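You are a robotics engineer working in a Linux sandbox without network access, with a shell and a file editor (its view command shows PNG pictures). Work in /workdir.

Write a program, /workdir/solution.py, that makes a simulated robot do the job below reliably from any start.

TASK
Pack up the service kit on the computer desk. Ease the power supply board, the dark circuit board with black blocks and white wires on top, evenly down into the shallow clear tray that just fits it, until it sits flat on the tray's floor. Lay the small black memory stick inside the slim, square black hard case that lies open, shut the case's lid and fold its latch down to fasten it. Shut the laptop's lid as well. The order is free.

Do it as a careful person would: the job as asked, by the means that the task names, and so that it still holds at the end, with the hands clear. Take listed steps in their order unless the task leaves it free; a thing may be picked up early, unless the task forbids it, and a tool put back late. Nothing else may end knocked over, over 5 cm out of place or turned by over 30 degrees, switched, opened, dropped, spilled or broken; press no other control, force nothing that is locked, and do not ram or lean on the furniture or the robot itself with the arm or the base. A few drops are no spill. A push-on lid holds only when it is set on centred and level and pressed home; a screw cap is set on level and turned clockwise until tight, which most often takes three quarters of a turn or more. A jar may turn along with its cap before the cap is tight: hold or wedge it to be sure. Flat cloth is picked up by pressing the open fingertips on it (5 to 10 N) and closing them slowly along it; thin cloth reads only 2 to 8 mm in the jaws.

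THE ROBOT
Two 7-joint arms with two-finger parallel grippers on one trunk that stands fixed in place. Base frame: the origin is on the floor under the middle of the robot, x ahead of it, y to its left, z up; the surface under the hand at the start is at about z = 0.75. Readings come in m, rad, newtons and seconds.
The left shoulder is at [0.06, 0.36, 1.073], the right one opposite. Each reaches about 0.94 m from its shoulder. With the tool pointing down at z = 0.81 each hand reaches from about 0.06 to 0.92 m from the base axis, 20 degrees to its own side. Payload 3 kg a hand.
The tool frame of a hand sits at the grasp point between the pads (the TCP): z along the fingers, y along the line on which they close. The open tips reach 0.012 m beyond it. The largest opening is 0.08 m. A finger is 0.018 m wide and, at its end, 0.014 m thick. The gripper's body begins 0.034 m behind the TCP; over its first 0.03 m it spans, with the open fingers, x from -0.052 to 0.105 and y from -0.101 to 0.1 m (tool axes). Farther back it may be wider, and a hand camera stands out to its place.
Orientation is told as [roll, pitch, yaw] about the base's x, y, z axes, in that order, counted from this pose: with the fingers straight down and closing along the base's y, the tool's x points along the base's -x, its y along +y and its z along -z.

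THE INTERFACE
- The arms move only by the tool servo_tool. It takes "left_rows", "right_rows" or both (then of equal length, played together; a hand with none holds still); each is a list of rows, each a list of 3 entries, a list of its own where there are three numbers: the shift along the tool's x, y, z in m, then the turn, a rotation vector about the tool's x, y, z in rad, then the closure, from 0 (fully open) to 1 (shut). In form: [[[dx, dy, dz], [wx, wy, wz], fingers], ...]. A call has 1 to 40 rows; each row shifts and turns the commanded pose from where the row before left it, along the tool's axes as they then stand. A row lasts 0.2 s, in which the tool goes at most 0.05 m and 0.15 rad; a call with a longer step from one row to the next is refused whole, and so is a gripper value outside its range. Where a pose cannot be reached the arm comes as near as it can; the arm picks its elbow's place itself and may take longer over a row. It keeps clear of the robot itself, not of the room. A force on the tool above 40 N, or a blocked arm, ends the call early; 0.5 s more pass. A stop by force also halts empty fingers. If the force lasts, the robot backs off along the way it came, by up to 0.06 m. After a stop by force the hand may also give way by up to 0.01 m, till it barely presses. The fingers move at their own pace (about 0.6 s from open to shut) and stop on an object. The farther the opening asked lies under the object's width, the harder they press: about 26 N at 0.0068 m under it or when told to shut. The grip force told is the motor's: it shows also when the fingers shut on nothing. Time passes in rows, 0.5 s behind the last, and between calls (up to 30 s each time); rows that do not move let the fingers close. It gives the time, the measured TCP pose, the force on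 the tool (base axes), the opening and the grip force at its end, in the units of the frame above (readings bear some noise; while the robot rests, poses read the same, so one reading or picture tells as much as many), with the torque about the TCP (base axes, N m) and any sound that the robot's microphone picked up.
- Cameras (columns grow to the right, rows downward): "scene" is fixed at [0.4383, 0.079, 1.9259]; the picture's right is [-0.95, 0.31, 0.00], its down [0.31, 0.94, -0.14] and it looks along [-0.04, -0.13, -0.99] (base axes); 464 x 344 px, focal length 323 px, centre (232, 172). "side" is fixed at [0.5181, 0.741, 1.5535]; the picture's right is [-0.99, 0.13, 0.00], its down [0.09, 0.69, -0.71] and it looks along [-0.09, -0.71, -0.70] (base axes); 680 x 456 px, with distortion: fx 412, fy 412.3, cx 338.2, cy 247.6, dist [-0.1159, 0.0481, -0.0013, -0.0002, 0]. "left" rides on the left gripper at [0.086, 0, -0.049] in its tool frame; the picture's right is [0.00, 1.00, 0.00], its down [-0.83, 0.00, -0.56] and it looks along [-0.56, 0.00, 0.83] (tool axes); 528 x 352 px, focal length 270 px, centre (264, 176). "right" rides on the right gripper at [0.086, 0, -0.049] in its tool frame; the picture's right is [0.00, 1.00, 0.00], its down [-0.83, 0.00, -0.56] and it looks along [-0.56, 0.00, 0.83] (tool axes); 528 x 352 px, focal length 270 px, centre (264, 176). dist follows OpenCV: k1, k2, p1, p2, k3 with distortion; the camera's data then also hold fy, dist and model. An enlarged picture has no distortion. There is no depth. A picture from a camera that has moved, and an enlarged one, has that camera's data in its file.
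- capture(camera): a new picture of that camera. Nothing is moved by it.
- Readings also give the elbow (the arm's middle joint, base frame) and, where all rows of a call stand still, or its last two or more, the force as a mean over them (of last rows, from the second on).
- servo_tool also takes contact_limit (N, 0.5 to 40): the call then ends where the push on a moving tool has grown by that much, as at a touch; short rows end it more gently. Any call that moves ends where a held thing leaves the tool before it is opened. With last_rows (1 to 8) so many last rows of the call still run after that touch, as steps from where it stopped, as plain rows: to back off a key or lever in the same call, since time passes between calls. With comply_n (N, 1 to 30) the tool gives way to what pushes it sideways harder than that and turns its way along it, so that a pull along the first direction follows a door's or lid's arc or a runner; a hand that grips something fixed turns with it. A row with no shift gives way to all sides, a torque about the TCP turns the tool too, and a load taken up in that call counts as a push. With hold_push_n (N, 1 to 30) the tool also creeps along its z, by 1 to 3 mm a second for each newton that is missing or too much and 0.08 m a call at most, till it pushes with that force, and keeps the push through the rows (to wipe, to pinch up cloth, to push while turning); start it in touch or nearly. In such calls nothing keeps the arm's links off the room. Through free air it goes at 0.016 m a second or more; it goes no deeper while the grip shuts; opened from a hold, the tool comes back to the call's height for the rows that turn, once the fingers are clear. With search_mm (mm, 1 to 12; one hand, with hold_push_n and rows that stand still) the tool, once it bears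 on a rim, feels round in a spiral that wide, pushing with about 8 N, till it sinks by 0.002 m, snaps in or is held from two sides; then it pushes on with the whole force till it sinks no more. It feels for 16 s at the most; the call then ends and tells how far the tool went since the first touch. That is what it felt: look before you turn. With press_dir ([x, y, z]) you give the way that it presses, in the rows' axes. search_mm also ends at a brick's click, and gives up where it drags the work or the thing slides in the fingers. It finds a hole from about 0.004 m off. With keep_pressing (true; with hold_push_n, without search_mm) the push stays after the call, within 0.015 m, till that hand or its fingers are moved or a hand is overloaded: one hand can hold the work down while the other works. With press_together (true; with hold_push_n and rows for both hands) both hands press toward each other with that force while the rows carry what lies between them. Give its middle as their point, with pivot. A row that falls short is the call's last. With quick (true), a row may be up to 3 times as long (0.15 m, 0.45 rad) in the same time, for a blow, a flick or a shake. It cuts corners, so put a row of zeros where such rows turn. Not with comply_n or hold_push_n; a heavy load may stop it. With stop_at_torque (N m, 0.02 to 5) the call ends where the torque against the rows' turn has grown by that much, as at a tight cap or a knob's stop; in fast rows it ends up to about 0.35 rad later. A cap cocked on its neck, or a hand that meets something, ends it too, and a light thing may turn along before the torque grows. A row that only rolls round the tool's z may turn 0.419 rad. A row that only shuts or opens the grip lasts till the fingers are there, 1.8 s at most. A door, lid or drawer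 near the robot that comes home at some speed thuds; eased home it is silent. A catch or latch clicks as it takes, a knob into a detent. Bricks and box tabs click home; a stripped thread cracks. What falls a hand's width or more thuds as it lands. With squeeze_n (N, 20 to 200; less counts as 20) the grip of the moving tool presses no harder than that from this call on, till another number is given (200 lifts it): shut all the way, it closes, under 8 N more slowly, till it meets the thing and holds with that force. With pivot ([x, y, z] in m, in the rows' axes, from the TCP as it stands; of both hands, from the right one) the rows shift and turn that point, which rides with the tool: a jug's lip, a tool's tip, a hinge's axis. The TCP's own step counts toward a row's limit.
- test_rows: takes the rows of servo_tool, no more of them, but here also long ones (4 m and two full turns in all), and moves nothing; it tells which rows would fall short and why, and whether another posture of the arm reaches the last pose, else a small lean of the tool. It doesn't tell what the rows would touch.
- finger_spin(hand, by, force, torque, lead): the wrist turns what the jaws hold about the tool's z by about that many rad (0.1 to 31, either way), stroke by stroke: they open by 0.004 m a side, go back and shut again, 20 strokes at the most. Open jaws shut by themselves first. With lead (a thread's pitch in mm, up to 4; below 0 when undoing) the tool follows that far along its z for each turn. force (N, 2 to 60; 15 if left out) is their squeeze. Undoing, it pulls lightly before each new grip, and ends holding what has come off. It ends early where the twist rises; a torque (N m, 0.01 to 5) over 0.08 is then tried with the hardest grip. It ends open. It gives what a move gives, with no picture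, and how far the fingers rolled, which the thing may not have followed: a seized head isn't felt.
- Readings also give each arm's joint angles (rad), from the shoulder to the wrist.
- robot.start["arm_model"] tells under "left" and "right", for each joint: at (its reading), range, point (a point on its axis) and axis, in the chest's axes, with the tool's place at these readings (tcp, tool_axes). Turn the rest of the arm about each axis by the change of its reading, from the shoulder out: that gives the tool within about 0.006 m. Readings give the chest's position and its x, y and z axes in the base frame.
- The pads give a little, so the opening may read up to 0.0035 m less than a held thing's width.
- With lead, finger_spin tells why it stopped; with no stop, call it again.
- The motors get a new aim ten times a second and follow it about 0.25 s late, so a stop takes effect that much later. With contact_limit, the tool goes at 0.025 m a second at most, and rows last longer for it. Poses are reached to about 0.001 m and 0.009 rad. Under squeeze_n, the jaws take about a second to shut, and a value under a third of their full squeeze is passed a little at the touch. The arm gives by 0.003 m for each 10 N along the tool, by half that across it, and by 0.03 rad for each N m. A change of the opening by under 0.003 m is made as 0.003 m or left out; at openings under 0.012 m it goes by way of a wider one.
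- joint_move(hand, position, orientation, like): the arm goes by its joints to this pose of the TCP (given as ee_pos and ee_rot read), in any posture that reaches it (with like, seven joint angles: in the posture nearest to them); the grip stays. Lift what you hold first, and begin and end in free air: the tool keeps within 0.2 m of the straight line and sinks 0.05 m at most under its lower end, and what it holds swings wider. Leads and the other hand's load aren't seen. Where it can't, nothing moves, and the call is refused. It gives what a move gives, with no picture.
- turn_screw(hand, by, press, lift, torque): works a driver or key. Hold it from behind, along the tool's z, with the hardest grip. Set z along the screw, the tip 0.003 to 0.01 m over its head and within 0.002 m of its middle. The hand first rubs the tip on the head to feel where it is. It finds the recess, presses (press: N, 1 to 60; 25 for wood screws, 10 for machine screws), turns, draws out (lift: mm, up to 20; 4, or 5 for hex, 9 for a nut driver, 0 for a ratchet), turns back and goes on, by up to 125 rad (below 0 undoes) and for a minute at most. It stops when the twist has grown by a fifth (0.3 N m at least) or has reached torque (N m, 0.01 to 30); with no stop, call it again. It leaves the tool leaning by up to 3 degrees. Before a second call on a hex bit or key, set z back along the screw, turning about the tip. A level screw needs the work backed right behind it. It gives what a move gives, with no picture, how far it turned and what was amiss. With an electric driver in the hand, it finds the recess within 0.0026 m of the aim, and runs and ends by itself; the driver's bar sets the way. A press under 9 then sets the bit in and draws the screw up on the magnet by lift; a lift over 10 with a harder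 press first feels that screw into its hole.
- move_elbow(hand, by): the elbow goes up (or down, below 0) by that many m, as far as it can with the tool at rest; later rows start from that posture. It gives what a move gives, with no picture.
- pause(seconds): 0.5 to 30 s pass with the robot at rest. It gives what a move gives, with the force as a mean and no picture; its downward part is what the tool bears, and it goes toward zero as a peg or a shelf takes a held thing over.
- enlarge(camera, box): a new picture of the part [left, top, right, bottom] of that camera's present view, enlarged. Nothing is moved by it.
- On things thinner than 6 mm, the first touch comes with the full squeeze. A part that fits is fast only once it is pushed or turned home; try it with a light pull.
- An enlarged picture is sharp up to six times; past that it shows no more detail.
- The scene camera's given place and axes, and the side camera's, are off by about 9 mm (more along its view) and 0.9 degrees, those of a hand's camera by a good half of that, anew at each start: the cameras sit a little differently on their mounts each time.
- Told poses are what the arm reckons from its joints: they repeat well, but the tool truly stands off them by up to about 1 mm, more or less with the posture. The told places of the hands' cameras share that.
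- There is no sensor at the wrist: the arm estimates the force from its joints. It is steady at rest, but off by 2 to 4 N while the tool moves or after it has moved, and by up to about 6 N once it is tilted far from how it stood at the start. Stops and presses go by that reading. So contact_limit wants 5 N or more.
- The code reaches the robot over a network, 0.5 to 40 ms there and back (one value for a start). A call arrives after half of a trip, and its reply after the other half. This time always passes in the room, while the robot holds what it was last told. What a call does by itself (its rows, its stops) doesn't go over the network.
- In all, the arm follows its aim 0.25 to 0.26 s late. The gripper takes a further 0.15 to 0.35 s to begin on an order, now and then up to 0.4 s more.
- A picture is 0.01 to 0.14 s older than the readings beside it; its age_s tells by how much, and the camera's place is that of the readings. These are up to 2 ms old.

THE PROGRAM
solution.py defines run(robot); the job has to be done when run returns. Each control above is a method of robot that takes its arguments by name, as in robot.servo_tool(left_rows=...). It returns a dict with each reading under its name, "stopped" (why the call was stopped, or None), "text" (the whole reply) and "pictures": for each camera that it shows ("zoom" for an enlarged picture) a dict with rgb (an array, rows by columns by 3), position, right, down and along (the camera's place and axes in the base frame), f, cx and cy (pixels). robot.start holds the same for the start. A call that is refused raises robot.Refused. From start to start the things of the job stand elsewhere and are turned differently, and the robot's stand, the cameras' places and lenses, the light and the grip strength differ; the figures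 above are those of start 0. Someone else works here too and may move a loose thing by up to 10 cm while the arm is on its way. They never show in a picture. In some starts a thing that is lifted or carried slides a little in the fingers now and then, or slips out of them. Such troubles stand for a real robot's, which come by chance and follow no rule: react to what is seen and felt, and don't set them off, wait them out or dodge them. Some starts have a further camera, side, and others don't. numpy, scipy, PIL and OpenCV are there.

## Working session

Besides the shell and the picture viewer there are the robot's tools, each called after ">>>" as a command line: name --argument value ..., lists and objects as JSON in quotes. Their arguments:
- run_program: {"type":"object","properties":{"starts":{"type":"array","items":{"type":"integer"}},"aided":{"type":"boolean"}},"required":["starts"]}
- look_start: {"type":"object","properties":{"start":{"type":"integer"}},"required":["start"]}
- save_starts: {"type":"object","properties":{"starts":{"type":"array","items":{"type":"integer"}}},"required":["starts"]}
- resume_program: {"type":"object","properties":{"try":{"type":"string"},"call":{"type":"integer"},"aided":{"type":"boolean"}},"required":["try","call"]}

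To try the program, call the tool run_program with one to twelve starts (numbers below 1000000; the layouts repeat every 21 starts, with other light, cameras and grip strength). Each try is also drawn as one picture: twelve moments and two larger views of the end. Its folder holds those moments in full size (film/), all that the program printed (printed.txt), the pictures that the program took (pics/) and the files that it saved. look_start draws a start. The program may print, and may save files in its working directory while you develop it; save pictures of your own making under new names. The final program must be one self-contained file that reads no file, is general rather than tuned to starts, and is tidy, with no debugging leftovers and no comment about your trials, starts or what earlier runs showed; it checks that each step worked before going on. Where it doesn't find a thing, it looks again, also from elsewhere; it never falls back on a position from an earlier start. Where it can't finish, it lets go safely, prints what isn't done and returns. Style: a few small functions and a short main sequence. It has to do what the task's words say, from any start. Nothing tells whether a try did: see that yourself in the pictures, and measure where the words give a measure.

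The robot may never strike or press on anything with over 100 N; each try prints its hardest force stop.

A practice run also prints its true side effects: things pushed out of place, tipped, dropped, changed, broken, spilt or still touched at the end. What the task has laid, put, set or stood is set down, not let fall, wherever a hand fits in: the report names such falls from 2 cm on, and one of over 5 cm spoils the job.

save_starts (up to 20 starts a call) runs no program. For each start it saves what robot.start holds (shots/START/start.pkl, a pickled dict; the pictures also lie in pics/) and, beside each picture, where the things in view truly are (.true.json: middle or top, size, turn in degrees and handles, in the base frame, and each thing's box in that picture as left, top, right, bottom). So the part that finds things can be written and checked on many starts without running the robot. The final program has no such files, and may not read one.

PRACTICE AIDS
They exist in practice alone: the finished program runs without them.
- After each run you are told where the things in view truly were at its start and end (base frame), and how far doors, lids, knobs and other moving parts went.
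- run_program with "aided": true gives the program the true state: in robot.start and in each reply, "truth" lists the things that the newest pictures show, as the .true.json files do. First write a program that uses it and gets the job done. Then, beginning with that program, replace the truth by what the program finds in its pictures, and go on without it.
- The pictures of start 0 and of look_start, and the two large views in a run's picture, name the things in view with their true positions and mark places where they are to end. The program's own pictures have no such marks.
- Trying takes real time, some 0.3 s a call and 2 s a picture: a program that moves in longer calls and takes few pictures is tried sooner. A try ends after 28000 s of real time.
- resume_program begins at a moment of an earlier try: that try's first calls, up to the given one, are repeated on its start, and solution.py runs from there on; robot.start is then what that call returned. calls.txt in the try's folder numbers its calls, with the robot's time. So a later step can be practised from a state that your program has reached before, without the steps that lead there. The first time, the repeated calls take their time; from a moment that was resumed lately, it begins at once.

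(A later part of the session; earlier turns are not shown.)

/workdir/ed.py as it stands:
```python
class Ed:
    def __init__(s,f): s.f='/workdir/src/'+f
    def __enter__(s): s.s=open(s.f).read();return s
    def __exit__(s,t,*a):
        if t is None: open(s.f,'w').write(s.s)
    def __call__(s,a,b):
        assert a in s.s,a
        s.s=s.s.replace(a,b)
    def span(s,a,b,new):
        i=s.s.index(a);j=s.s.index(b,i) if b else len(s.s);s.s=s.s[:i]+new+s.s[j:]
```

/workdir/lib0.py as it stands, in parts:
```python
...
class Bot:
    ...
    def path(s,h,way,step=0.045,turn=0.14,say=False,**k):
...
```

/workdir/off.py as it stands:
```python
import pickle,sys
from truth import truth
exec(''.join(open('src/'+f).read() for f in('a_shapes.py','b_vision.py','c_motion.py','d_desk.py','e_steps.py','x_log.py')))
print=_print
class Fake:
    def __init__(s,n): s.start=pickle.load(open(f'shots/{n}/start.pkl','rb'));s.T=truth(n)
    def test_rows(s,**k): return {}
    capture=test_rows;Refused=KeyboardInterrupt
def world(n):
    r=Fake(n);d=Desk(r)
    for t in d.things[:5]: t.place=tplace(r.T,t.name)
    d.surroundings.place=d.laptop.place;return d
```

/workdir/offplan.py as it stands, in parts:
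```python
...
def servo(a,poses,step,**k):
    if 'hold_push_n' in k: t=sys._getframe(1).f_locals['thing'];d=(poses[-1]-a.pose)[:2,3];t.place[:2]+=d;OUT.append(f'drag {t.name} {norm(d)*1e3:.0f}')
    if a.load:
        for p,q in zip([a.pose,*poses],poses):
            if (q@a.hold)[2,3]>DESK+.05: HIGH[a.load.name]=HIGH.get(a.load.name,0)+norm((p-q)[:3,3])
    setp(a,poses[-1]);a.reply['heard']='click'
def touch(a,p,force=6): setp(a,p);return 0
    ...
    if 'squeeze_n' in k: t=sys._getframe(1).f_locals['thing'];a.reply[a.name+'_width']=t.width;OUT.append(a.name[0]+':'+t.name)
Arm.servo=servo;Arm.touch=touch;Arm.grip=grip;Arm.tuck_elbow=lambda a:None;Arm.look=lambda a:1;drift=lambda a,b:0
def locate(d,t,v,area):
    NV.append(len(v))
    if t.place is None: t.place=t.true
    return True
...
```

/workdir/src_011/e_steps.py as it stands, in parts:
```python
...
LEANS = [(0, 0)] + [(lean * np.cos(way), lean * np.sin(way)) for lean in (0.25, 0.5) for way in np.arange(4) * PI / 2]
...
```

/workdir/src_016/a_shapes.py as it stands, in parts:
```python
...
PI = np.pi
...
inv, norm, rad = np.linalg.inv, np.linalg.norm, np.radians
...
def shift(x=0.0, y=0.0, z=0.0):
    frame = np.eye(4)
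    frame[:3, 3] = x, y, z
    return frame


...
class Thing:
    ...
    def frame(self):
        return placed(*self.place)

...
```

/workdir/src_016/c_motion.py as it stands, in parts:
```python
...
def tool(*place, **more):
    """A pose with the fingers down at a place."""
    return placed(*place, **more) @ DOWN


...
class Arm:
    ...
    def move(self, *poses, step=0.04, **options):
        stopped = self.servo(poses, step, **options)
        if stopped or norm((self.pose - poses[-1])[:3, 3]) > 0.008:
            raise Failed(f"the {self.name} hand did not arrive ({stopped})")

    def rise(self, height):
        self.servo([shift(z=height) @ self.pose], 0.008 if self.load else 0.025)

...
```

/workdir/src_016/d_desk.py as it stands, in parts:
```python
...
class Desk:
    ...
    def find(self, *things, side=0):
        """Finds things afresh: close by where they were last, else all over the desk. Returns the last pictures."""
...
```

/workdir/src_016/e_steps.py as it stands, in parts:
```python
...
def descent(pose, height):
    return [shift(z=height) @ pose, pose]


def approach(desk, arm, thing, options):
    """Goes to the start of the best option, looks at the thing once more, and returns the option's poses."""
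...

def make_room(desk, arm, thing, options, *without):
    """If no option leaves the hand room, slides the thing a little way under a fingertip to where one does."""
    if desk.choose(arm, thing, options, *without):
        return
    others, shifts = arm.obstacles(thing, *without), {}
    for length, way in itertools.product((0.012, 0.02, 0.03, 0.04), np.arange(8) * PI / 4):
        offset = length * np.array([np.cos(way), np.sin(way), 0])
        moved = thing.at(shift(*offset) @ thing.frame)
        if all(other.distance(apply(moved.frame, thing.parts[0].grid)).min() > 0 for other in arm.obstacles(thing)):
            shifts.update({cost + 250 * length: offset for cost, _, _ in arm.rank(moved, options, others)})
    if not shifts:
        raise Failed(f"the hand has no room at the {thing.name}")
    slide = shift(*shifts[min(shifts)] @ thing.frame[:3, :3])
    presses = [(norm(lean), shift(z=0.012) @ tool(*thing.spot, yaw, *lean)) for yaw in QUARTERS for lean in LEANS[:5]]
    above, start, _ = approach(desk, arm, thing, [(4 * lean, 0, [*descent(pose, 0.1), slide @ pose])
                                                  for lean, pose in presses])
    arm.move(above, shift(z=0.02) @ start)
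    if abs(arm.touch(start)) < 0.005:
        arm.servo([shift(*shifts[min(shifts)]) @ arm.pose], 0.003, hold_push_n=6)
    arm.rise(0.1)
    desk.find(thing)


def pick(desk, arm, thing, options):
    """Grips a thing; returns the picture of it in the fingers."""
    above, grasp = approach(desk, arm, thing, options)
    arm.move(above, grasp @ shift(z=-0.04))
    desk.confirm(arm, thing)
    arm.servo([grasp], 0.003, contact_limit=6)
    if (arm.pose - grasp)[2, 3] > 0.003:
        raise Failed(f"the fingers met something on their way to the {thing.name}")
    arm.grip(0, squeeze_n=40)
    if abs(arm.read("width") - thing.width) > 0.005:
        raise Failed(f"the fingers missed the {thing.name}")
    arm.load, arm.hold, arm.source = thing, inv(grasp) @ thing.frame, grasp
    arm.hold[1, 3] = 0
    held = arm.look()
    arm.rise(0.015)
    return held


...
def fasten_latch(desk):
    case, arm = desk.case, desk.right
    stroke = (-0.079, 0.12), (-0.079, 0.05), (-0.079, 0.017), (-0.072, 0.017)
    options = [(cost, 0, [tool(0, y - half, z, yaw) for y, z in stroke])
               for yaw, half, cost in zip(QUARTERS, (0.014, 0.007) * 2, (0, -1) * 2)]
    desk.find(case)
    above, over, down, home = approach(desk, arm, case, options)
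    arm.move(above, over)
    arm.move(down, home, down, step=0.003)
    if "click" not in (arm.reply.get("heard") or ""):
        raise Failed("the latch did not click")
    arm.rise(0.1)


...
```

```bash
cd /workdir && cat > /tmp/e.py <<'E'
import sys;sys.path.insert(0,'/workdir')
from ed import Ed
with Ed('e_steps.py') as e:
    e.span("    slide = shift(*shifts","def pick(",'''    slide(desk, arm, thing, shifts[min(shifts)])


''')
    e("def make_room(",'''def slide(desk, arm, thing, offset):
    """Draws a thing over the desk under the shut fingertips."""
    local = offset @ thing.frame[:3, :3]
    spot = thing.spot + 0.005 * local / norm(local) + [0, 0, 0.012]
    presses = [(20 * norm(lean), tool(*spot, yaw, *lean)) for yaw in np.arange(12) * PI / 6 for lean in LEANS[:5]]
    options = [(cost, 0, [*descent(pose, 0.1), shift(*local) @ pose]) for cost, pose in presses]
    above, start, _ = approach(desk, arm, thing, options)
    arm.move(above, shift(z=0.02) @ start)
    if abs(arm.touch(start)) < 0.005:
        arm.servo([shift(*offset) @ arm.pose], 0.003, hold_push_n=6)
    arm.rise(0.1)
    desk.find(thing)


def make_room(''')
    e("slides the thing a little way under a fingertip to where one does","slides the thing a little way to where one does")
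    e("(-0.072, 0.017)","(-0.068, 0.017)")
E
python3 /tmp/e.py; sed -i "s/OUT.append(f'drag {t.name} {norm(d)\*1e3:.0f}')/OUT.append(f'drag {t.name} {(d*1e3).round()} {place_of(inv(t.frame)@a.pose@DOWN)[3:].round(2)}')/" offplan.py; sed -i 's/def locate(d,t,v,area):/locate_plug=lambda s,v,a:a.distance(s.place[:3])<.01\ndef locate(d,t,v,area,least=0):/; s/drift=lambda a,b:0/drift=lambda *a:0/' offplan.py; python3 offplan.py "[0,1,5,6,14,17,20]"
```

```text
0 13s 1444444444444444 l:stick | drag tray [-20.   0.] [-1.57 -0.    0.  ]
1 13s 14444444444444444 drag stick [ 0. 20.] [ 2.09 -0.    0.  ] | l:stick | drag tray [-20.   0.] [ 2.09 -0.    0.  ]
5 11s 1444444444444444 r:stick | drag board [ 0. 30.] [ 2.09 -0.    0.  ]
6 14s 1444444444444444 drag stick [ 0. 20.] [ 2.09 -0.    0.  ] | l:stick
14 13s 1444444444444444 drag stick [ 0. 20.] [ 2.09 -0.    0.  ] | l:stick
17 22s 144444444444444444 l:stick | r:stick | drag tray [ 0. 20.] [ 1.05 -0.    0.  ] high stick 0.36
20 16s 1444444444444444 drag stick [ 0. 30.] [ 1.57 -0.    0.  ] | l:stick
```

```bash
cd /workdir && ls && cat build.sh && wc -l src/*.py && cat src/a_shapes.py src/b_vision.py
```

```text
bench.py
build.sh
cand.pkl
dev.py
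ds.py
e003.npy
e1.py
e2.py
e3.py
e4.py
e5.py
ed.py
fit007.pkl
lib0.py
mont.py
mount_left.pkl
mount_right.pkl
off.py
offplan.py
one.py
pics
plan.py
pv.py
rep.py
runs
shots
show.py
solution.py
src
src_011
src_016
start0
t1.py
t10.py
t11.py
t12.py
t13.py
t14.py
t15.py
t16.py
t2.py
t3.py
t4.py
t5.py
t6.py
t7.py
t8.py
t9.py
tab.py
top.py
truth.py
v
#!/bin/bash
cd /workdir/src; cat a_shapes.py b_vision.py c_motion.py d_desk.py e_steps.py "$@" > ../solution.py; python3 -m pyflakes ../solution.py 2>/dev/null | grep -v "redefinition\|imported but" | head; python3 -c "exec(open('/workdir/solution.py').read())"; wc -l ../solution.py
  149 src/a_shapes.py
  220 src/b_vision.py
  219 src/c_motion.py
  116 src/d_desk.py
  232 src/e_steps.py
   18 src/x_aided.py
   33 src/x_log.py
   15 src/x_t1.py
   12 src/x_t2.py
 1014 total
"""Pack the service kit: stick into the case, case shut and latched, board into the tray, laptop shut."""
import contextlib
import dataclasses
import functools
import itertools

import cv2
import numpy as np
from scipy.ndimage import maximum_filter, percentile_filter
from scipy.optimize import least_squares
from scipy.spatial.transform import Rotation

PI = np.pi
DESK, TRAY_FLOOR = 0.75, 0.004
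QUARTERS = np.arange(4) * PI / 2
LEANS = [(0, 0)] + [(lean * np.cos(way), lean * np.sin(way)) for lean in (0.25, 0.5) for way in QUARTERS]
inv, norm, rad = np.linalg.inv, np.linalg.norm, np.radians


class Failed(Exception):
    """A step did not work out."""


# ---------------------------------------------------------------- frames and shapes

def shift(x=0.0, y=0.0, z=0.0):
    frame = np.eye(4)
    frame[:3, 3] = x, y, z
    return frame


def turn(x=0.0, y=0.0, z=0.0):
    """The frame turned by a rotation vector."""
    frame = np.eye(4)
    frame[:3, :3] = cv2.Rodrigues(np.array([x, y, z], float))[0]
    return frame


def placed(x=0.0, y=0.0, z=0.0, yaw=0.0, lean_x=0.0, lean_y=0.0):
    """The frame at a place: turned by yaw and then leant about a level axis."""
    return shift(x, y, z) @ turn(lean_x, lean_y) @ turn(z=yaw)


def place_of(frame):
    lean = np.array([-frame[1, 2], frame[0, 2]]) / np.sinc(np.arccos(min(frame[2, 2], 1)) / PI)
    level = turn(*-lean) @ frame
    return np.array([*frame[:3, 3], np.arctan2(level[1, 0], level[0, 0]), *lean])


def apply(frame, points):
    return np.asarray(points, float) @ frame[:3, :3].T + frame[:3, 3]


def wrap(angle, period=2 * PI):
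    return (angle + period / 2) % period - period / 2


class Box:
    """A part of a thing, given in mm. Traced parts have edges crisp enough to be fitted to pictures."""

    def __init__(self, x, y, z, frame=None, bevel=0, traced=True):
        limits = np.array([x, y, z]) / 1000
        self.frame = (shift() if frame is None else frame) @ shift(*limits.mean(1))
        self.half = np.ptp(limits, axis=1) / 2
        self.traced = traced
        signs = np.array(list(itertools.product((-1, 1), repeat=3)))
        cuts = np.eye(3)[:2] * bevel / 1000
        self.corners = apply(self.frame, np.vstack([signs * (self.half - cut) for cut in cuts]))
        self.grid = apply(self.frame, self.half * list(itertools.product(*[np.linspace(-1, 1, 5)] * 2, (-1, 1))))

    def distance(self, points):
        over = abs(apply(inv(self.frame), points)) - self.half
        return norm(np.maximum(over, 0), axis=-1) + np.minimum(over.max(-1), 0)


@dataclasses.dataclass(eq=False)
class Thing:
    """Boxes at a place. The first box gives the footprint."""
    name: str
    parts: list
    width: float = 0.0          # between the fingers
    spot: tuple = (0, 0, 0)     # where a fingertip can press on it to slide it
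    ways: int = 1               # how many ways round it may stand on one footprint
    most_yaw: float = PI / 2    # of its footprint
    black: bool = False         # whether all of its outline is
    covers: bool = True         # whether it hides edges in pictures
    place: np.ndarray = None

    @property
    def frame(self):
        return placed(*self.place)

    def at(self, frame, **changes):
        return dataclasses.replace(self, place=place_of(frame), **changes)

    def distance(self, points):
        local = apply(inv(self.frame), points)
        return np.min([part.distance(local) for part in self.parts], axis=0, initial=1.0)


def case_lid(angle):
    """The lid's frame in the case's: the hinge runs along x, and the shut lid along -y."""
    return shift(0, 0.068, 0.023) @ turn(x=-rad(angle))


def case_parts(lid):
    flap = case_lid(lid) @ shift(0, -0.134, 0.0025) @ turn(x=-rad(80))
    return [Box((-64.5, 64.5), (-63.5, 68.5), (3, 20), bevel=6),
            Box((-63.5, 63.5), (-129.5, -1), (1, 6.5), case_lid(lid), bevel=4),
            Box((-15, 15), (-5, 3), (-18, 2), flap, traced=not lid),
            Box((-15, 15), (-68, -62), (12, 16), traced=False),
            Box((-62, 62), (66, 69), (21, 24), traced=False)]


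def laptop_lid(angle):
    """The lid's frame in the laptop's: the hinge runs along y, and the shut lid along -x."""
    return shift(z=0.025) @ turn(y=rad(angle))


def laptop_parts(lid):
    return [Box((-230, 2), (-168, 168), (8, 16), bevel=6),
            Box((-227, 0), (-167, 167), (-3, 4), laptop_lid(lid), bevel=6, traced=not lid),
            Box((0, 21), (-115, 115), (0, 24), traced=False)]


OPEN_CASE, SHUT_CASE = case_parts(110), case_parts(0)
OPEN_LAPTOP, SHUT_LAPTOP = laptop_parts(101), laptop_parts(0)
BOARD_PARTS = [Box((-64.5, 64.5), (-44, 45), (0, 1)),
               Box((-59, 38.5), (0, 34), (2, 38.5)),
               Box((-58, 40), (-34, -4), (2, 32), traced=False),
               Box((-60, 66), (-37, -24), (22, 50), traced=False)]
TRAY_PARTS = [Box((-75, 75), (-55, 55), (5, 23), bevel=8)]
STICK_PARTS = [Box((-8.5, 8.5), (-31, 18), (2.5, 6), bevel=2),
               Box((-6, 6), (18, 31), (3.5, 5.5))]
FRONT = -0.3
# What the hands keep clear of, in the frame of the laptop, which has its own place on the desk.
SURROUNDINGS = [Box(*limits, traced=False) for limits in (
    ((-1000, 600), (-900, -720), (-700, 1500)),     # wall
    ((100, 500), (-215, 330), (0, 600)),            # hutch
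    ((40, 200), (-90, 150), (540, 600)),            # paper hanging over the hutch
    ((165, 330), (-675, -460), (0, 125)),           # carton
    ((210, 295), (-432, -348), (0, 100)),           # pen pot
    ((-68, -6), (204, 292), (0, 94)),               # bag
    ((-199, -189), (183, 193), (0, 14)),            # small cap
    ((20, 90), (265, 375), (0, 260)),               # cable hanks
    ((-107, -8), (323, 400), (0, 92)),              # tool rack, row by row
    ((-155, 0), (367, 400), (0, 75)),
    ((-200, 0), (411, 500), (0, 100)),
    ((-250, 0), (455, 500), (0, 130)))]


# ---------------------------------------------------------------- seeing

LEVEL, FREE = [0, 1, 3], [0, 1, 2, 3, 4, 5]     # which numbers of a place a fit may change


class Mount:
    """How a camera errs, and how firmly that is known: its shift and turn off the told place, and its glare,
    the pixels by which the bright side of an edge eats into the dark one per unit of log brightness."""

    def __init__(self):
        self.errors = np.array([0, 0, 0, 0, 0, 0, 1.45])
        self.firmness = np.diag(1 / np.array([0.001, 0.001, 0.002, 0.0015, 0.0015, 0.0015, 0.15]))


class View:
    """A hand camera's picture. Its warmth (red over blue) sets wood off from all else, also in shadow;
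    its tone sets black things off from pale ones as well."""

    def __init__(self, picture, mount, fingers):
        red, _, blue = cv2.split(cv2.GaussianBlur(picture["rgb"].astype(np.float32), (0, 0), 0.8) + 10)
        self.warmth, self.light = (red - blue) / (red + blue), np.log(red + blue)
        wood = self.warmth > 0.45 * np.percentile(self.warmth, 92)
        brightness = (red + blue) / np.median((red + blue)[wood])
        self.bare = np.float32(brightness > np.where(wood, 0.64, 1))
        self.tone = self.warmth - 0.2 / np.maximum(brightness, 0.3)
        self.axes = np.stack([picture[key] for key in ("right", "down", "along")], 1)
        self.origin = np.asarray(picture["position"])
        self.f, self.centre = picture["f"], np.array([picture["cx"], picture["cy"]]) - 0.5
        self.size = np.array(red.shape[::-1])
        self.mount, self.fingers = mount, fingers

    def local(self, points):
        errors = self.mount.errors
        return ((points - self.origin) @ self.axes - errors[:3]) @ cv2.Rodrigues(errors[3:6])[0]

    def project(self, points):
        local = self.local(points)
        return self.centre + self.f * local[..., :2] / np.maximum(local[..., 2:], 0.01)

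    def scale(self, points):
        return self.f / np.maximum(self.local(points)[..., 2], 0.01)

    def beside(self, pixels, corners):
        """How far pixels lie outside the outline of a convex body."""
        ring = cv2.convexHull(self.project(corners).astype(np.float32))[:, 0]
        normals = outward(np.roll(ring, -1, 0) - ring)
        return (pixels @ normals.T - (ring * normals).sum(1)).max(-1)

    def shows(self, pixels, others, gap):
        """Which pixels lie in the picture and keep a gap to the fingers and to other things."""
        shown = ((pixels >= 4) & (pixels < self.size - 5)).all(-1)
        for corners in self.fingers + [apply(other.frame, part.corners) for other in others if other.covers for part in other.parts]:
            shown &= self.beside(pixels, corners) > gap
        return shown


def outward(sides):
    return sides[:, ::-1] * [1, -1] / (norm(sides, axis=1, keepdims=True) + 1e-9)


def sample(image, pixels):
    return cv2.remap(image, pixels.astype(np.float32), None, cv2.INTER_LINEAR, borderMode=cv2.BORDER_REPLICATE)


def outline(view, thing, others):
    """Points on the thing's free silhouette (in its own frame), their normals in the picture, which run lengthwise."""
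    frame, spacing, pieces = thing.frame, thing.parts[0].half.max() / 14, []
    for part in (part for part in thing.parts if part.traced):
        pixels = view.project(apply(frame, part.corners))
        ring = cv2.convexHull(pixels.astype(np.float32), returnPoints=False)[:, 0]
        runs = part.corners[np.roll(ring, -1)] - part.corners[ring]
        counts = (norm(runs, axis=1) / spacing).astype(int)
        counts[counts < 4] = 0
        side = np.repeat(np.arange(len(ring)), counts)
        along = np.concatenate([(np.arange(n) + 1) / (n + 1) for n in counts])
        points = part.corners[ring[side]] + runs[side] * along[:, None]
        seen, gap = view.project(apply(frame, points)), 1.5 + 0.002 * view.scale(apply(frame, points))
        keep = view.shows(seen, others, gap)
        for sibling in (sibling for sibling in thing.parts if sibling is not part):
            keep &= view.beside(seen, apply(frame, sibling.corners)) > (0 if sibling.traced else gap)
        normals = outward(pixels[np.roll(ring, -1)] - pixels[ring])
        pieces.append((points[keep], normals[side[keep]], abs(runs[side[keep]]).argmax(1) == 0))
    return [np.concatenate(column) for column in zip(*pieces)]


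class Match:
    """A thing's outline points, each paired with the picture's best edge within reach (m)."""

    def __init__(self, view, thing, reach, points, normals, lengthwise):
        world = apply(thing.frame, points)
        pixels, scale = view.project(world), view.scale(world)
        span = np.minimum(reach * scale + 2.5, 60)[:, None]
        offsets = np.arange(-int(span.max()) - 2, int(span.max()) + 3)
        image, glare = (view.tone, 0.45) if thing.black else (view.warmth, 1)
        profile = sample(image, pixels[:, None] + offsets[:, None] * normals[:, None])
        slope = profile[:, 2:] - profile[:, :-2]
        before, here, after = slope[:, :-2], slope[:, 1:-1], slope[:, 2:]
        merit = here * (here >= before) * (here > after) * np.clip(1 - 0.6 * (offsets[2:-2] / span) ** 2, 0, 1)
        best = np.arange(len(points)), merit.argmax(1)
        bend = np.minimum(before[best] - 2 * here[best] + after[best], -1e-6)
        self.edges = pixels + normals * (offsets[2:-2][best[1]] + (before[best] - after[best]) / (2 * bend))[:, None]
        self.contrasts = glare * normals * np.diff(sample(view.light, self.edges[:, None] + [[-3], [3]] * normals[:, None]))
        self.good = merit[best] > 0.025
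        self.weights = normals * (self.good / np.hypot(0.4, 0.0004 * scale))[:, None]
        self.view, self.thing, self.points, self.lengthwise = view, thing, points, lengthwise

    def misfit(self):
        edges = self.edges + self.view.mount.errors[6] * self.contrasts
        return ((self.view.project(apply(self.thing.frame, self.points)) - edges) * self.weights).sum(1)

    def tally(self):
        """How many points lie on an edge and how many there are, crosswise and lengthwise."""
        hit = self.good & (abs(self.misfit()) < 2.5)
        return [np.bincount(ways, minlength=2) for ways in (self.lengthwise[hit], self.lengthwise)]


def share(tally):
    """How much of an outline was matched. Its ends count as much as its sides, and a few points count for little."""
    return np.sqrt(np.prod(tally[0] / (tally[1] + 5)))


def fit(thing, views, others, loose=LEVEL, learn=False):
    """Moves the thing and the camera's mount till the outline lies on the pictures' edges; returns the tally.

    The mount keeps what the pictures tell about it only if it is to learn."""
    mount, size = views[0].mount, len(loose)
    prior = mount.errors

    def residuals(values):
        thing.place[loose], mount.errors = values[:size], values[size:]
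        errors = np.concatenate([match.misfit() for match in matches] + [[]]) / soft
        return np.concatenate([soft * np.sign(errors) * np.sqrt(np.log1p(errors ** 2)),
                               (thing.place - start) / np.repeat([0.01, 0.2], 3), mount.firmness @ (mount.errors - prior)])

    for reach, soft in ((0.012, 4), (0.005, 1.7), (0.003, 1)):
        outlines = [(view, outline(view, thing, others)) for view in views]
        matches = [Match(view, thing, reach, *traced) for view, traced in outlines if len(traced[0])]
        start = thing.place.copy()
        result = least_squares(residuals, np.r_[start[loose], mount.errors], x_scale="jac", max_nfev=8, ftol=1e-3)
        residuals(result.x)
    tally = sum((match.tally() for match in matches), np.zeros((2, 2)))
    if learn:
        mount.firmness = np.linalg.cholesky(inv(inv(result.jac.T @ result.jac)[size:, size:])).T
    else:
        mount.errors = prior
    return tally


def plausible(thing, views, others):
    """Whether a dark thing can stand there: no large one does, and its large parts hide the desk."""
    for part in (part for part in thing.parts[:2] if part.half.max() > 0.02):
        points = apply(thing.frame, 0.7 * part.grid + 0.3 * part.grid.mean(0))[None]
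        bare = np.concatenate([sample(view.bare, view.project(points))[view.shows(view.project(points), [], 0)]
                               for view in views])
        if bare.sum() > len(bare) / 2:
            return False
    return all(other.distance([*thing.place[:2], DESK + 0.012]) > 0 or other.parts[0].half[0] < 0.02 for other in others)


def raster(area, height, cell, pad):
    """Points in rows and columns over a flat box, and so many cells beyond it."""
    xs, ys = (np.arange(-half - pad * cell, half + pad * cell, cell) for half in area.half[:2])
    return apply(area.frame, np.stack(np.broadcast_arrays(xs[:, None], ys, height), -1))


def likely_frames(thing, views, others, area):
    """The frames on a flat box at which the thing's footprint stands out best."""
    part = thing.parts[0]
    cell = min(0.005, part.half[:2].min() / 3.5)
    pad = int(norm(part.half) / cell) + 5
    grid = raster(area, part.frame[2, 3], cell, pad)
    maps = np.array([np.where(view.shows(view.project(grid), others, 1), sample(view.warmth, view.project(grid)), np.nan)
                     for view in views], np.float32)
    for other in others:
        maps[:, other.distance(grid) < 0] = np.nan
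    rim = [(np.roll([sign, along], axis) * part.half[:2], np.roll([sign, 0], axis))
           for axis in (0, 1) for sign in (-1, 1)
           for along in np.linspace(-0.75, 0.75, 2 + int(3 * part.half[1 - axis] / part.half[:2].max()))]
    yaws = np.arange(-thing.most_yaw, thing.most_yaw, rad(7.5))
    scores = np.zeros((len(yaws), *np.subtract(grid.shape[:2], 2 * pad)), np.float32)
    for (score, yaw), (point, normal) in itertools.product(zip(scores, yaws), rim):
        pair = (point + np.outer([-1.6, 2.6], normal * cell)) @ turn(z=yaw)[:2, :2].T
        inner, outer = (maps[:, i:i + score.shape[0], j:j + score.shape[1]] for i, j in pad + np.rint(pair / cell).astype(int))
        score += np.nansum(np.tanh((outer - inner) / 0.2), 0)
    peaks = np.argwhere(scores == maximum_filter(scores, 9, mode=("wrap", "nearest", "nearest")))
    return [placed(*grid[pad + i, pad + j], place_of(area.frame)[3] + yaws[k] + way) @ inv(part.frame)
            for k, i, j in peaks[np.argsort(-scores[tuple(peaks.T)])[:5]]
            for way in np.arange(thing.ways) * 2 * PI / thing.ways]


def locate_plug(stick, views, area):
    """Looks for the stick on a black surface, where its plug is the one bright spot; tells whether it is there."""
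    grid = raster(area, 0.007, 0.001, 55)
    maps = [cv2.blur(sample(view.light, view.project(grid)), (3, 3)) for view in views]
    ring = np.rint(np.hypot(*np.mgrid[-13:14, -13:14])) == 13
    spots = [cv2.erode(light, np.ones((6, 6))) - percentile_filter(light, 70, footprint=ring) for light in maps]
    shine = cv2.blur(np.median(np.maximum(spots, 0), 0), (7, 7))[55:-55, 55:-55]
    plug = np.add(np.unravel_index(shine.argmax(), shine.shape), 55)
    light, sides = np.median(maps, 0), np.stack(np.meshgrid([-10.5, -6.5, 6.5, 10.5], np.arange(-52, 5)), -1)

    def contrast(yaw):
        lines = sample(light, (plug + sides @ turn(z=yaw)[:2, :2].T)[..., ::-1])
        return abs(np.median(lines[:, ::2] - lines[:, 1::2], 0)).sum()

    if shine.max() < 0.25:
        return False
    yaw = place_of(area.frame)[3] + max(np.arange(-PI, PI, 0.02), key=contrast)
    stick.place = place_of(placed(*grid[tuple(plug)], yaw) @ shift(0, -0.0245, -0.007))
    return True


def drift(thing, first, second):
    """By how many pixels a held thing has shifted between two pictures; its place is that in the second one."""
    pixels = np.stack(np.meshgrid(*map(np.arange, second.size)), -1)[40:-40, 40:-40]
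    own = second.shows(pixels, [], 0) & ~second.shows(pixels, [thing], 0)
    before, after = (np.tanh(5 * np.hypot(*np.gradient(view.light))) for view in (first, second))
    likeness = cv2.matchTemplate(after, before[40:-40, 40:-40], cv2.TM_CCOEFF_NORMED, mask=own.astype(np.uint8))
    return norm(np.subtract(cv2.minMaxLoc(likeness)[3], 40))
```

```bash
cd /workdir && cat src/c_motion.py src/d_desk.py
```

```text
# ---------------------------------------------------------------- moving

DOWN = np.diag([-1.0, 1, -1, 1])
HAND_RODS = [((0, -80, -58), (0, 80, -58), 25), ((0, -92, -46), (0, 92, -46), 12),      # body
             ((0, -78, -90), (0, 78, -90), 28), ((0, -55, -130), (0, 55, -130), 35),
             ((-22, 0, -70), (84, 0, -62), 28), ((0, 0, -150), (0, 0, -230), 58)]       # camera, wrist
FINGER = [(x, y, z) for x in (-0.011, 0.011) for y, z in ((-0.001, 0.013), (0.016, 0.013), (0, -0.04), (0.035, -0.04))]
WRIST, REACH, UPPER_ARM, FOREARM = (0, 0, -0.21), 0.785, 0.327, 0.393


def tool(*place, **more):
    """A pose with the fingers down at a place."""
    return placed(*place, **more) @ DOWN


def rotation(frame):
    return Rotation.from_matrix(frame[:3, :3]).as_rotvec()


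def steps(poses, length, angle):
    """The way through the poses, cut into steps of at most that length and angle."""
    way = [poses[0]]
    for start, end in zip(poses, poses[1:]):
        offset, twist = (end - start)[:3, 3], rotation(inv(start) @ end)
        count = int(np.ceil(max(norm(offset) / length, norm(twist) / angle) - 1e-6))
        way += [shift(*offset * part) @ start @ turn(*twist * part) for part in np.arange(1, count + 1) / count]
    return way


@functools.lru_cache
def hand_balls(opening):
    """Balls (x, y, z, radius) that fill the hand, in the tool's frame."""
    fingers = [((x, side * (opening * 500 + tip), 9), (x, side * (opening * 500 + root), -30), 3.5)
               for x in (-6, 0, 6) for side in (-1, 1) for tip, root in ((3, 3), (11, 23))]
    return np.array([[*point, radius] for start, end, radius in HAND_RODS + fingers
                     for point in np.linspace(start, end, 2 + int(norm(np.subtract(end, start)) / (4 + radius / 2)))]
                    ) / 1000


def detours(start, end, height_cost):
    """Ways up, across and down between two sets of tool coordinates, bent aside at random, the shortest first."""
    random = np.random.default_rng(0)
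    rise, spread = np.reshape(np.meshgrid((0, 0.025, 0.05, 0.1, 0.16, 0.22), np.linspace(0, 1, 300)), (2, -1, 1))
    ways = np.tile([start, start, *np.linspace(start, end, 4), end, end], (len(rise), 1, 1))
    bends = random.normal(size=(len(ways), 4, 3)) / 2 + random.normal(size=(len(ways), 1, 3))
    ways[:, 2:-2, LEVEL] += spread[..., None] * bends * (random.random((len(ways), 4, 1)) < 0.7) * [0.18, 0.08, 0.5]
    ways[:, 1:-1, 2] = np.maximum(ways[:, 1:-1, 2], min(start[2], end[2]) + rise)
    late = np.arange(8) < random.integers(1, 5, rise.shape) * (spread > 0)
    ways[late, 2] = np.minimum(ways[late, 2], start[2] + 0.025)
    lengths = norm(np.diff(ways[..., :4] * [1, 1, 1, 0.1], axis=1), axis=2).sum(1)
    return ways[np.argsort(lengths + height_cost * ways[..., 2].mean(1))]


class Arm:
    def __init__(self, robot, name, things):
        self.robot, self.name, self.things, self.reply = robot, name, things, robot.start
        self.side = 1 if name == "left" else -1
        self.shoulder = np.array([0.06, 0.36 * self.side, 1.073])
        self.mount, self.opening = Mount(), 0.0
        self.load = self.hold = self.source = None      # the held thing, its frame in the tool's, where it was taken

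    def read(self, key):
        return self.reply[f"{self.name}_{key}"]

    @property
    def pose(self):
        return shift(*self.read("ee_pos")) @ turn(*Rotation.from_euler("xyz", self.read("ee_rot")).as_rotvec()) @ DOWN

    def heading(self, pose):
        """The yaw at which the wrist stands in the middle of its range."""
        return np.arctan2(*(pose[:3, 3] - self.shoulder)[1::-1]) - self.side * PI / 4

    def coordinates(self, pose):
        """The arguments of tool() for a pose, with the yaw that lies within the wrist's range."""
        place, middle = place_of(pose @ DOWN), self.heading(pose)
        place[3] = middle + wrap(place[3] - middle)
        return place

    def arm_balls(self, pose):
        """Balls along the forearm and round the elbow, which stands over the line from shoulder to wrist."""
        wrist = apply(pose, WRIST)
        ahead = (wrist - self.shoulder) * [1, 1, 0]
        length, height = norm(ahead) - 0.088, wrist[2] - self.shoulder[2]
        span = np.hypot(length, height)
        angle = np.arctan2(height, length) + np.arccos(
            np.clip((UPPER_ARM ** 2 + span ** 2 - FOREARM ** 2) / (2 * UPPER_ARM * span), -1, 1))
        elbow = self.shoulder + UPPER_ARM * (np.cos(angle) * ahead / norm(ahead) + [0, 0, np.sin(angle)])
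        return np.c_[np.linspace(wrist, elbow, 5)[1:], [0.06, 0.06, 0.07, 0.14]]

    def look(self):
        self.reply = self.robot.pause(seconds=0.5)
        finger = apply(shift(y=self.read("width") / 2), FINGER)
        return View(self.robot.capture(camera=self.name)["pictures"][self.name], self.mount,
                    [apply(self.pose, finger * [1, side, 1]) for side in (-1, 1)])

    def rows(self, poses, length, angle):
        way = steps([self.pose, *poses], length, angle)
        changes = [inv(start) @ end for start, end in zip(way, way[1:])]
        return [[change[:3, 3].tolist(), rotation(change).tolist(), 1 - self.opening / 0.08] for change in changes]

    def reaches(self, poses):
        reply = self.robot.test_rows(**{f"{self.name}_rows": self.rows(poses, 1.0, 1.5)})
        return not reply.get(f"{self.name} hand would fall short")

    def servo(self, poses, step, **options):
        """Plays the way through the poses and tells why it stopped early, if it did."""
        rows = self.rows(poses, step, 0.14)
        for first in range(0, len(rows), 40):
            self.reply = self.robot.servo_tool(**{f"{self.name}_rows": rows[first:first + 40]}, **options)
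            if self.load:
                self.load.place = place_of(self.pose @ self.hold)
                if abs(self.read("width") - self.load.width) > 0.007:
                    lost, self.load = self.load, None
                    raise Failed(f"the {lost.name} slipped out of the fingers")
            if self.reply["stopped"]:
                return self.reply["stopped"]

    def move(self, *poses, step=0.04, **options):
        stopped = self.servo(poses, step, **options)
        if stopped or norm((self.pose - poses[-1])[:3, 3]) > 0.008:
            raise Failed(f"the {self.name} hand did not arrive ({stopped})")

    def rise(self, height):
        self.servo([shift(z=height) @ self.pose], 0.008 if self.load else 0.025)

    def touch(self, pose, force=6):
        """Feels its way down to just past the pose; returns how far above it something was met."""
        stopped = self.servo([shift(z=0.006) @ pose], 0.004, contact_limit=force)
        if not stopped:
            self.servo([shift(z=-0.008) @ pose], 0.0012, contact_limit=force)
        return (self.pose - pose)[2, 3]

    def meets(self, height):
        """Whether the shut fingertips, feeling their way down, meet something at that height over the desk."""
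        balls = hand_balls(0)
        lowest = (apply(self.pose, balls[:, :3])[:, 2] - balls[:, 3]).min()
        return abs(self.touch(shift(z=DESK + height - lowest) @ self.pose, force=8)) < 0.004

    def grip(self, opening, **options):
        self.opening = opening
        self.reply = self.robot.servo_tool(**{f"{self.name}_rows": [[[0] * 3, [0] * 3, 1 - opening / 0.08]] * 3},
                                           **options)

    def obstacles(self, *without):
        return [thing for thing in self.things if thing.place is not None and thing not in (self.load, *without)]

    def clearance(self, poses, opening, obstacles):
        """The least gap that hand, forearm and load leave to the obstacles on the way through the poses."""
        balls = hand_balls(opening)
        if self.load:
            balls = np.vstack([balls, np.pad(apply(self.hold, self.load.parts[0].grid), ((0, 0), (0, 1)))])
        balls = np.vstack([np.r_[np.c_[apply(pose, balls[:, :3]), balls[:, 3]], self.arm_balls(pose)]
                           for pose in steps(poses, 0.025, 0.25)])
        return min(((thing.distance(balls[:, :3]) - balls[:, 3]).min() for thing in obstacles), default=1.0)

    def within_reach(self, poses):
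        return all(norm(apply(pose, WRIST) - self.shoulder) < REACH
                   and abs(self.coordinates(pose)[3] - self.heading(pose)) < 2.7 for pose in poses)

    def route(self, goal):
        """The shortest free way to the goal. A load stays low and over the desk."""
        def gap(*poses):
            return self.clearance(poses, self.opening, self.obstacles())

        start, end = self.coordinates(self.pose), self.coordinates(goal)
        wanted = min(0.01 if self.load else 0.025, gap(self.pose) - 0.003, gap(goal) - 0.003)
        nearest = min(start[0], end[0], self.things[0].place[0] + FRONT + 0.035 if self.load else 0.25)
        for way in detours(start, end, 20 if self.load else 0):
            poses = [tool(*place) for place in way]
            if (way[:, 0].min() >= nearest and self.within_reach(poses[2:-2])
                    and all(gap(*leg) >= wanted for leg in zip(poses, poses[1:]))):
                return poses[1:]
        raise Failed(f"the {self.name} hand has no free way")

    def tuck_elbow(self):
        """The elbow drifts sideways while the hand turns; this brings it back over the arm, clear of the wall."""
        joints = np.array(self.read("joint angles"))
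        if abs(joints[2]) > 0.2:
            with contextlib.suppress(self.robot.Refused):
                self.reply = self.robot.joint_move(hand=self.name, position=self.read("ee_pos"),
                                                   orientation=self.read("ee_rot"),
                                                   like=(joints * [1, 1, -1, 1, 1, 1, 1]).tolist())

    def travel(self, goal):
        step = 0.015 if self.load else 0.04
        way = steps([self.pose, *self.route(goal)], step * 0.9, 0.125)
        for first in range(1, len(way), 7):
            self.move(*way[first:first + 7], step=step)
            self.tuck_elbow()

    def park(self):
        home = tool(0.35, 0.38 * self.side, 1.17)
        if norm((self.pose - home)[:3, 3]) > 0.01:
            self.travel(home)

    def rank(self, thing, options, obstacles):
        """The options that leave the hand room, the cheapest and roomiest first.

        An option is (cost, opening, poses in the thing's frame). Its first two poses also clear the thing's lid."""
        lid = thing.at(thing.frame, parts=[part for part in thing.parts if part.corners[:, 2].max() > 0.06])
        ranked = []
        for cost, opening, local in options:
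            poses = [thing.frame @ pose for pose in local]
            wrist, twist = self.coordinates(poses[0])[3] - [self.heading(poses[0]), self.coordinates(self.pose)[3]]
            if self.within_reach(poses):
                gap = min(self.clearance(poses, opening, obstacles), self.clearance(poses[:2], opening, [lid]))
                if gap > 0.003:
                    ranked.append((cost + 0.2 * abs(twist) + 0.1 * wrist ** 2 + 0.03 / min(gap, 0.03), opening, local))
        return sorted(ranked, key=lambda option: option[0])

    def choose(self, thing, options, *without):
        """The opening and poses of the best option that the arm can carry out, or None."""
        for _, opening, local in self.rank(thing, options, self.obstacles(thing, *without))[:12]:
            poses = [thing.frame @ pose for pose in local]
            with contextlib.suppress(Failed):
                if self.reaches(self.route(poses[0]) + poses[1:]):
                    return opening, local


# ---------------------------------------------------------------- finding

CAMERA, SIGHT = np.array([0.086, 0, -0.049]), np.array([-0.56, 0, 0.828])
SIDES = [(-0.15, 0.08, 0), (-0.08, -0.42, 0)]       # the middles of the desk's two halves, in the laptop's frame
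SEEN = 0.62                                         # the least share of its outline that a thing has to show


def viewpoint(y, yaw, pitch, distance):
    """The tool's pose at which its camera looks at a point on the y axis."""
    return shift(y=y) @ turn(z=yaw) @ turn(y=pitch) @ DOWN @ shift(*-(CAMERA + distance * SIGHT))


class Desk:
    """What is known about the things, and the two arms that look at them."""

    def __init__(self, robot):
        self.laptop = Thing("laptop", OPEN_LAPTOP, most_yaw=0.14)
        self.case = Thing("case", OPEN_CASE, ways=4, black=True)
        self.tray = Thing("tray", TRAY_PARTS, spot=(0, 0, TRAY_FLOOR), covers=False)
        self.board = Thing("board", BOARD_PARTS, width=0.07, spot=(-0.009, 0.012, 0.038), ways=2, black=True)
        self.stick = Thing("stick", STICK_PARTS, width=0.018, spot=(0, -0.005, 0.009), ways=2)
        self.surroundings = Thing("surroundings", SURROUNDINGS, covers=False)
        self.things = [self.laptop, self.case, self.tray, self.board, self.stick, self.surroundings]
        self.arms = self.left, self.right = [Arm(robot, name, self.things) for name in ("left", "right")]

    def choose(self, arm, thing, options, *without):
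        (self.right if arm is self.left else self.left).park()
        return arm.choose(thing, options, *without)

    def tour(self, point, distance):
        """Pictures of a point on the desk from as many sides as the nearer hand can get to."""
        arm = self.left if point[1] > self.laptop.place[1] - 0.1 else self.right
        spot, views = Thing("spot", []).at(shift(*point[:2], DESK)), []
        middle = arm.heading(spot.frame)
        sense = 1 if arm.coordinates(arm.pose)[3] < middle else -1
        for yaw, aside in zip(middle + sense * np.linspace(-2.2, 2.2, 4), (0.17, -0.17) * 2):
            choice = self.choose(arm, spot, [
                (3 * abs(pitch - 0.35) + abs(more), 0, [viewpoint(aside * distance, yaw + more, pitch, distance)])
                for pitch in (-0.05, 0.15, 0.35, 0.55) for more in (-0.4, 0, 0.4)])
            if choice:
                arm.travel(spot.frame @ choice[1][0])
                views.append(arm.look())
        return views

    def guesses(self, thing, frames):
        """How the thing may stand, each with how much likelier that is than usual."""
        guesses = {thing.at(frame): 0 for frame in frames}
        if thing.place is not None:
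            guesses[thing.at(placed(*thing.place[:2], DESK, thing.place[3]))] = 0.1
        if thing is self.board and self.tray.place is not None:
            guesses.update({thing.at(self.tray.frame @ placed(z=TRAY_FLOOR, yaw=yaw)): 0.15 for yaw in (0, PI)})
        if thing is self.case:
            changed = SHUT_CASE if thing.parts is OPEN_CASE else OPEN_CASE
            guesses.update({guess.at(guess.frame, parts=changed): bonus - 0.4 for guess, bonus in guesses.items()})
        return guesses

    def locate(self, thing, views, area, least=SEEN):
        """Looks for a thing in the pictures, takes its place from them and tells whether it was there."""
        def merit(guess, bonus, loose):
            tally = fit(guess, views, others, loose)
            score = (share(tally) + bonus) * (thing in (self.tray, self.laptop) or plausible(guess, views, others))
            return score > least, score * tally[0].sum()

        others = self.left.obstacles(thing, self.tray)
        guesses = self.guesses(thing, likely_frames(thing, views, others, area))
        merits = {guess: merit(guess, bonus, LEVEL) for guess, bonus in guesses.items()}
        if thing is self.board:
            leaning = [guess.at(guess.frame @ placed(0, 0, 0.024 - 0.04 * norm(lean), 0, *lean))
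                       for guess in sorted(merits, key=merits.get)[-4:] for lean in LEANS[:5]]
            merits.update({guess: merit(guess, -0.15, FREE) for guess in leaning})
        best = max(merits, key=merits.get)
        if not merits[best][0]:
            return thing is self.stick and self.laptop.parts is SHUT_LAPTOP and locate_plug(
                thing, views, Box((-227, 0), (-167, 167), (30.5, 30.5), self.laptop.frame))
        fit(best, views, others, learn=True)
        thing.place, thing.parts = best.place, best.parts
        return True

    def find(self, *things, side=0):
        """Finds things afresh: close by where they were last, else all over the desk. Returns the last pictures."""
        last = things[-1].place
        near = [] if last is None else [(last, 0.28, SEEN + 0.1), (last, 0.4, SEEN)]
        wide = [(apply(self.laptop.frame, SIDES[half]), distance, SEEN)
                for distance in (0.46, 0.38) for half in (side, 1 - side)]
        for point, distance, least in near + wide:
            views = self.tour(point, distance)
            area = Box((-300, 200), (-700, 310), (0, 0), self.laptop.frame)
            things = [thing for thing in things if not (views and self.locate(thing, views, area, least))]
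            if not things:
                return views
        raise Failed("found no " + " and no ".join(thing.name for thing in things))

    def survey(self):
        """Finds the laptop, which tells where the desk stands, and then the other things."""
        self.right.park()
        for y in (0.2, 0.05, 0.35):
            self.left.travel(tool(0.35, y, 1.17))
            if self.locate(self.laptop, [self.left.look()], Box((300, 900), (-250, 450), (0, 0), shift(z=DESK))):
                break
        else:
            raise Failed("found no laptop")
        for side, things in enumerate(((self.laptop, self.stick), (self.case, self.board, self.tray))):
            self.surroundings.place = self.laptop.place
            with contextlib.suppress(Failed):
                self.find(*things, side=side)

    def confirm(self, arm, thing):
        """Checks, as far as the hand's camera shows it, that a thing still stands where it was found."""
        seen = thing.at(thing.frame)
        hits, counts = fit(seen, [arm.look()], arm.obstacles(thing))
        if counts.min() >= 5:
            if np.prod(hits / counts) < 0.25 or norm((seen.place - thing.place)[:2]) > 0.007:
                raise Failed(f"the {thing.name} is no longer where it was")
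            thing.place = place_of(thing.frame @ placed(*place_of(inv(thing.frame) @ seen.frame) / 2))
```

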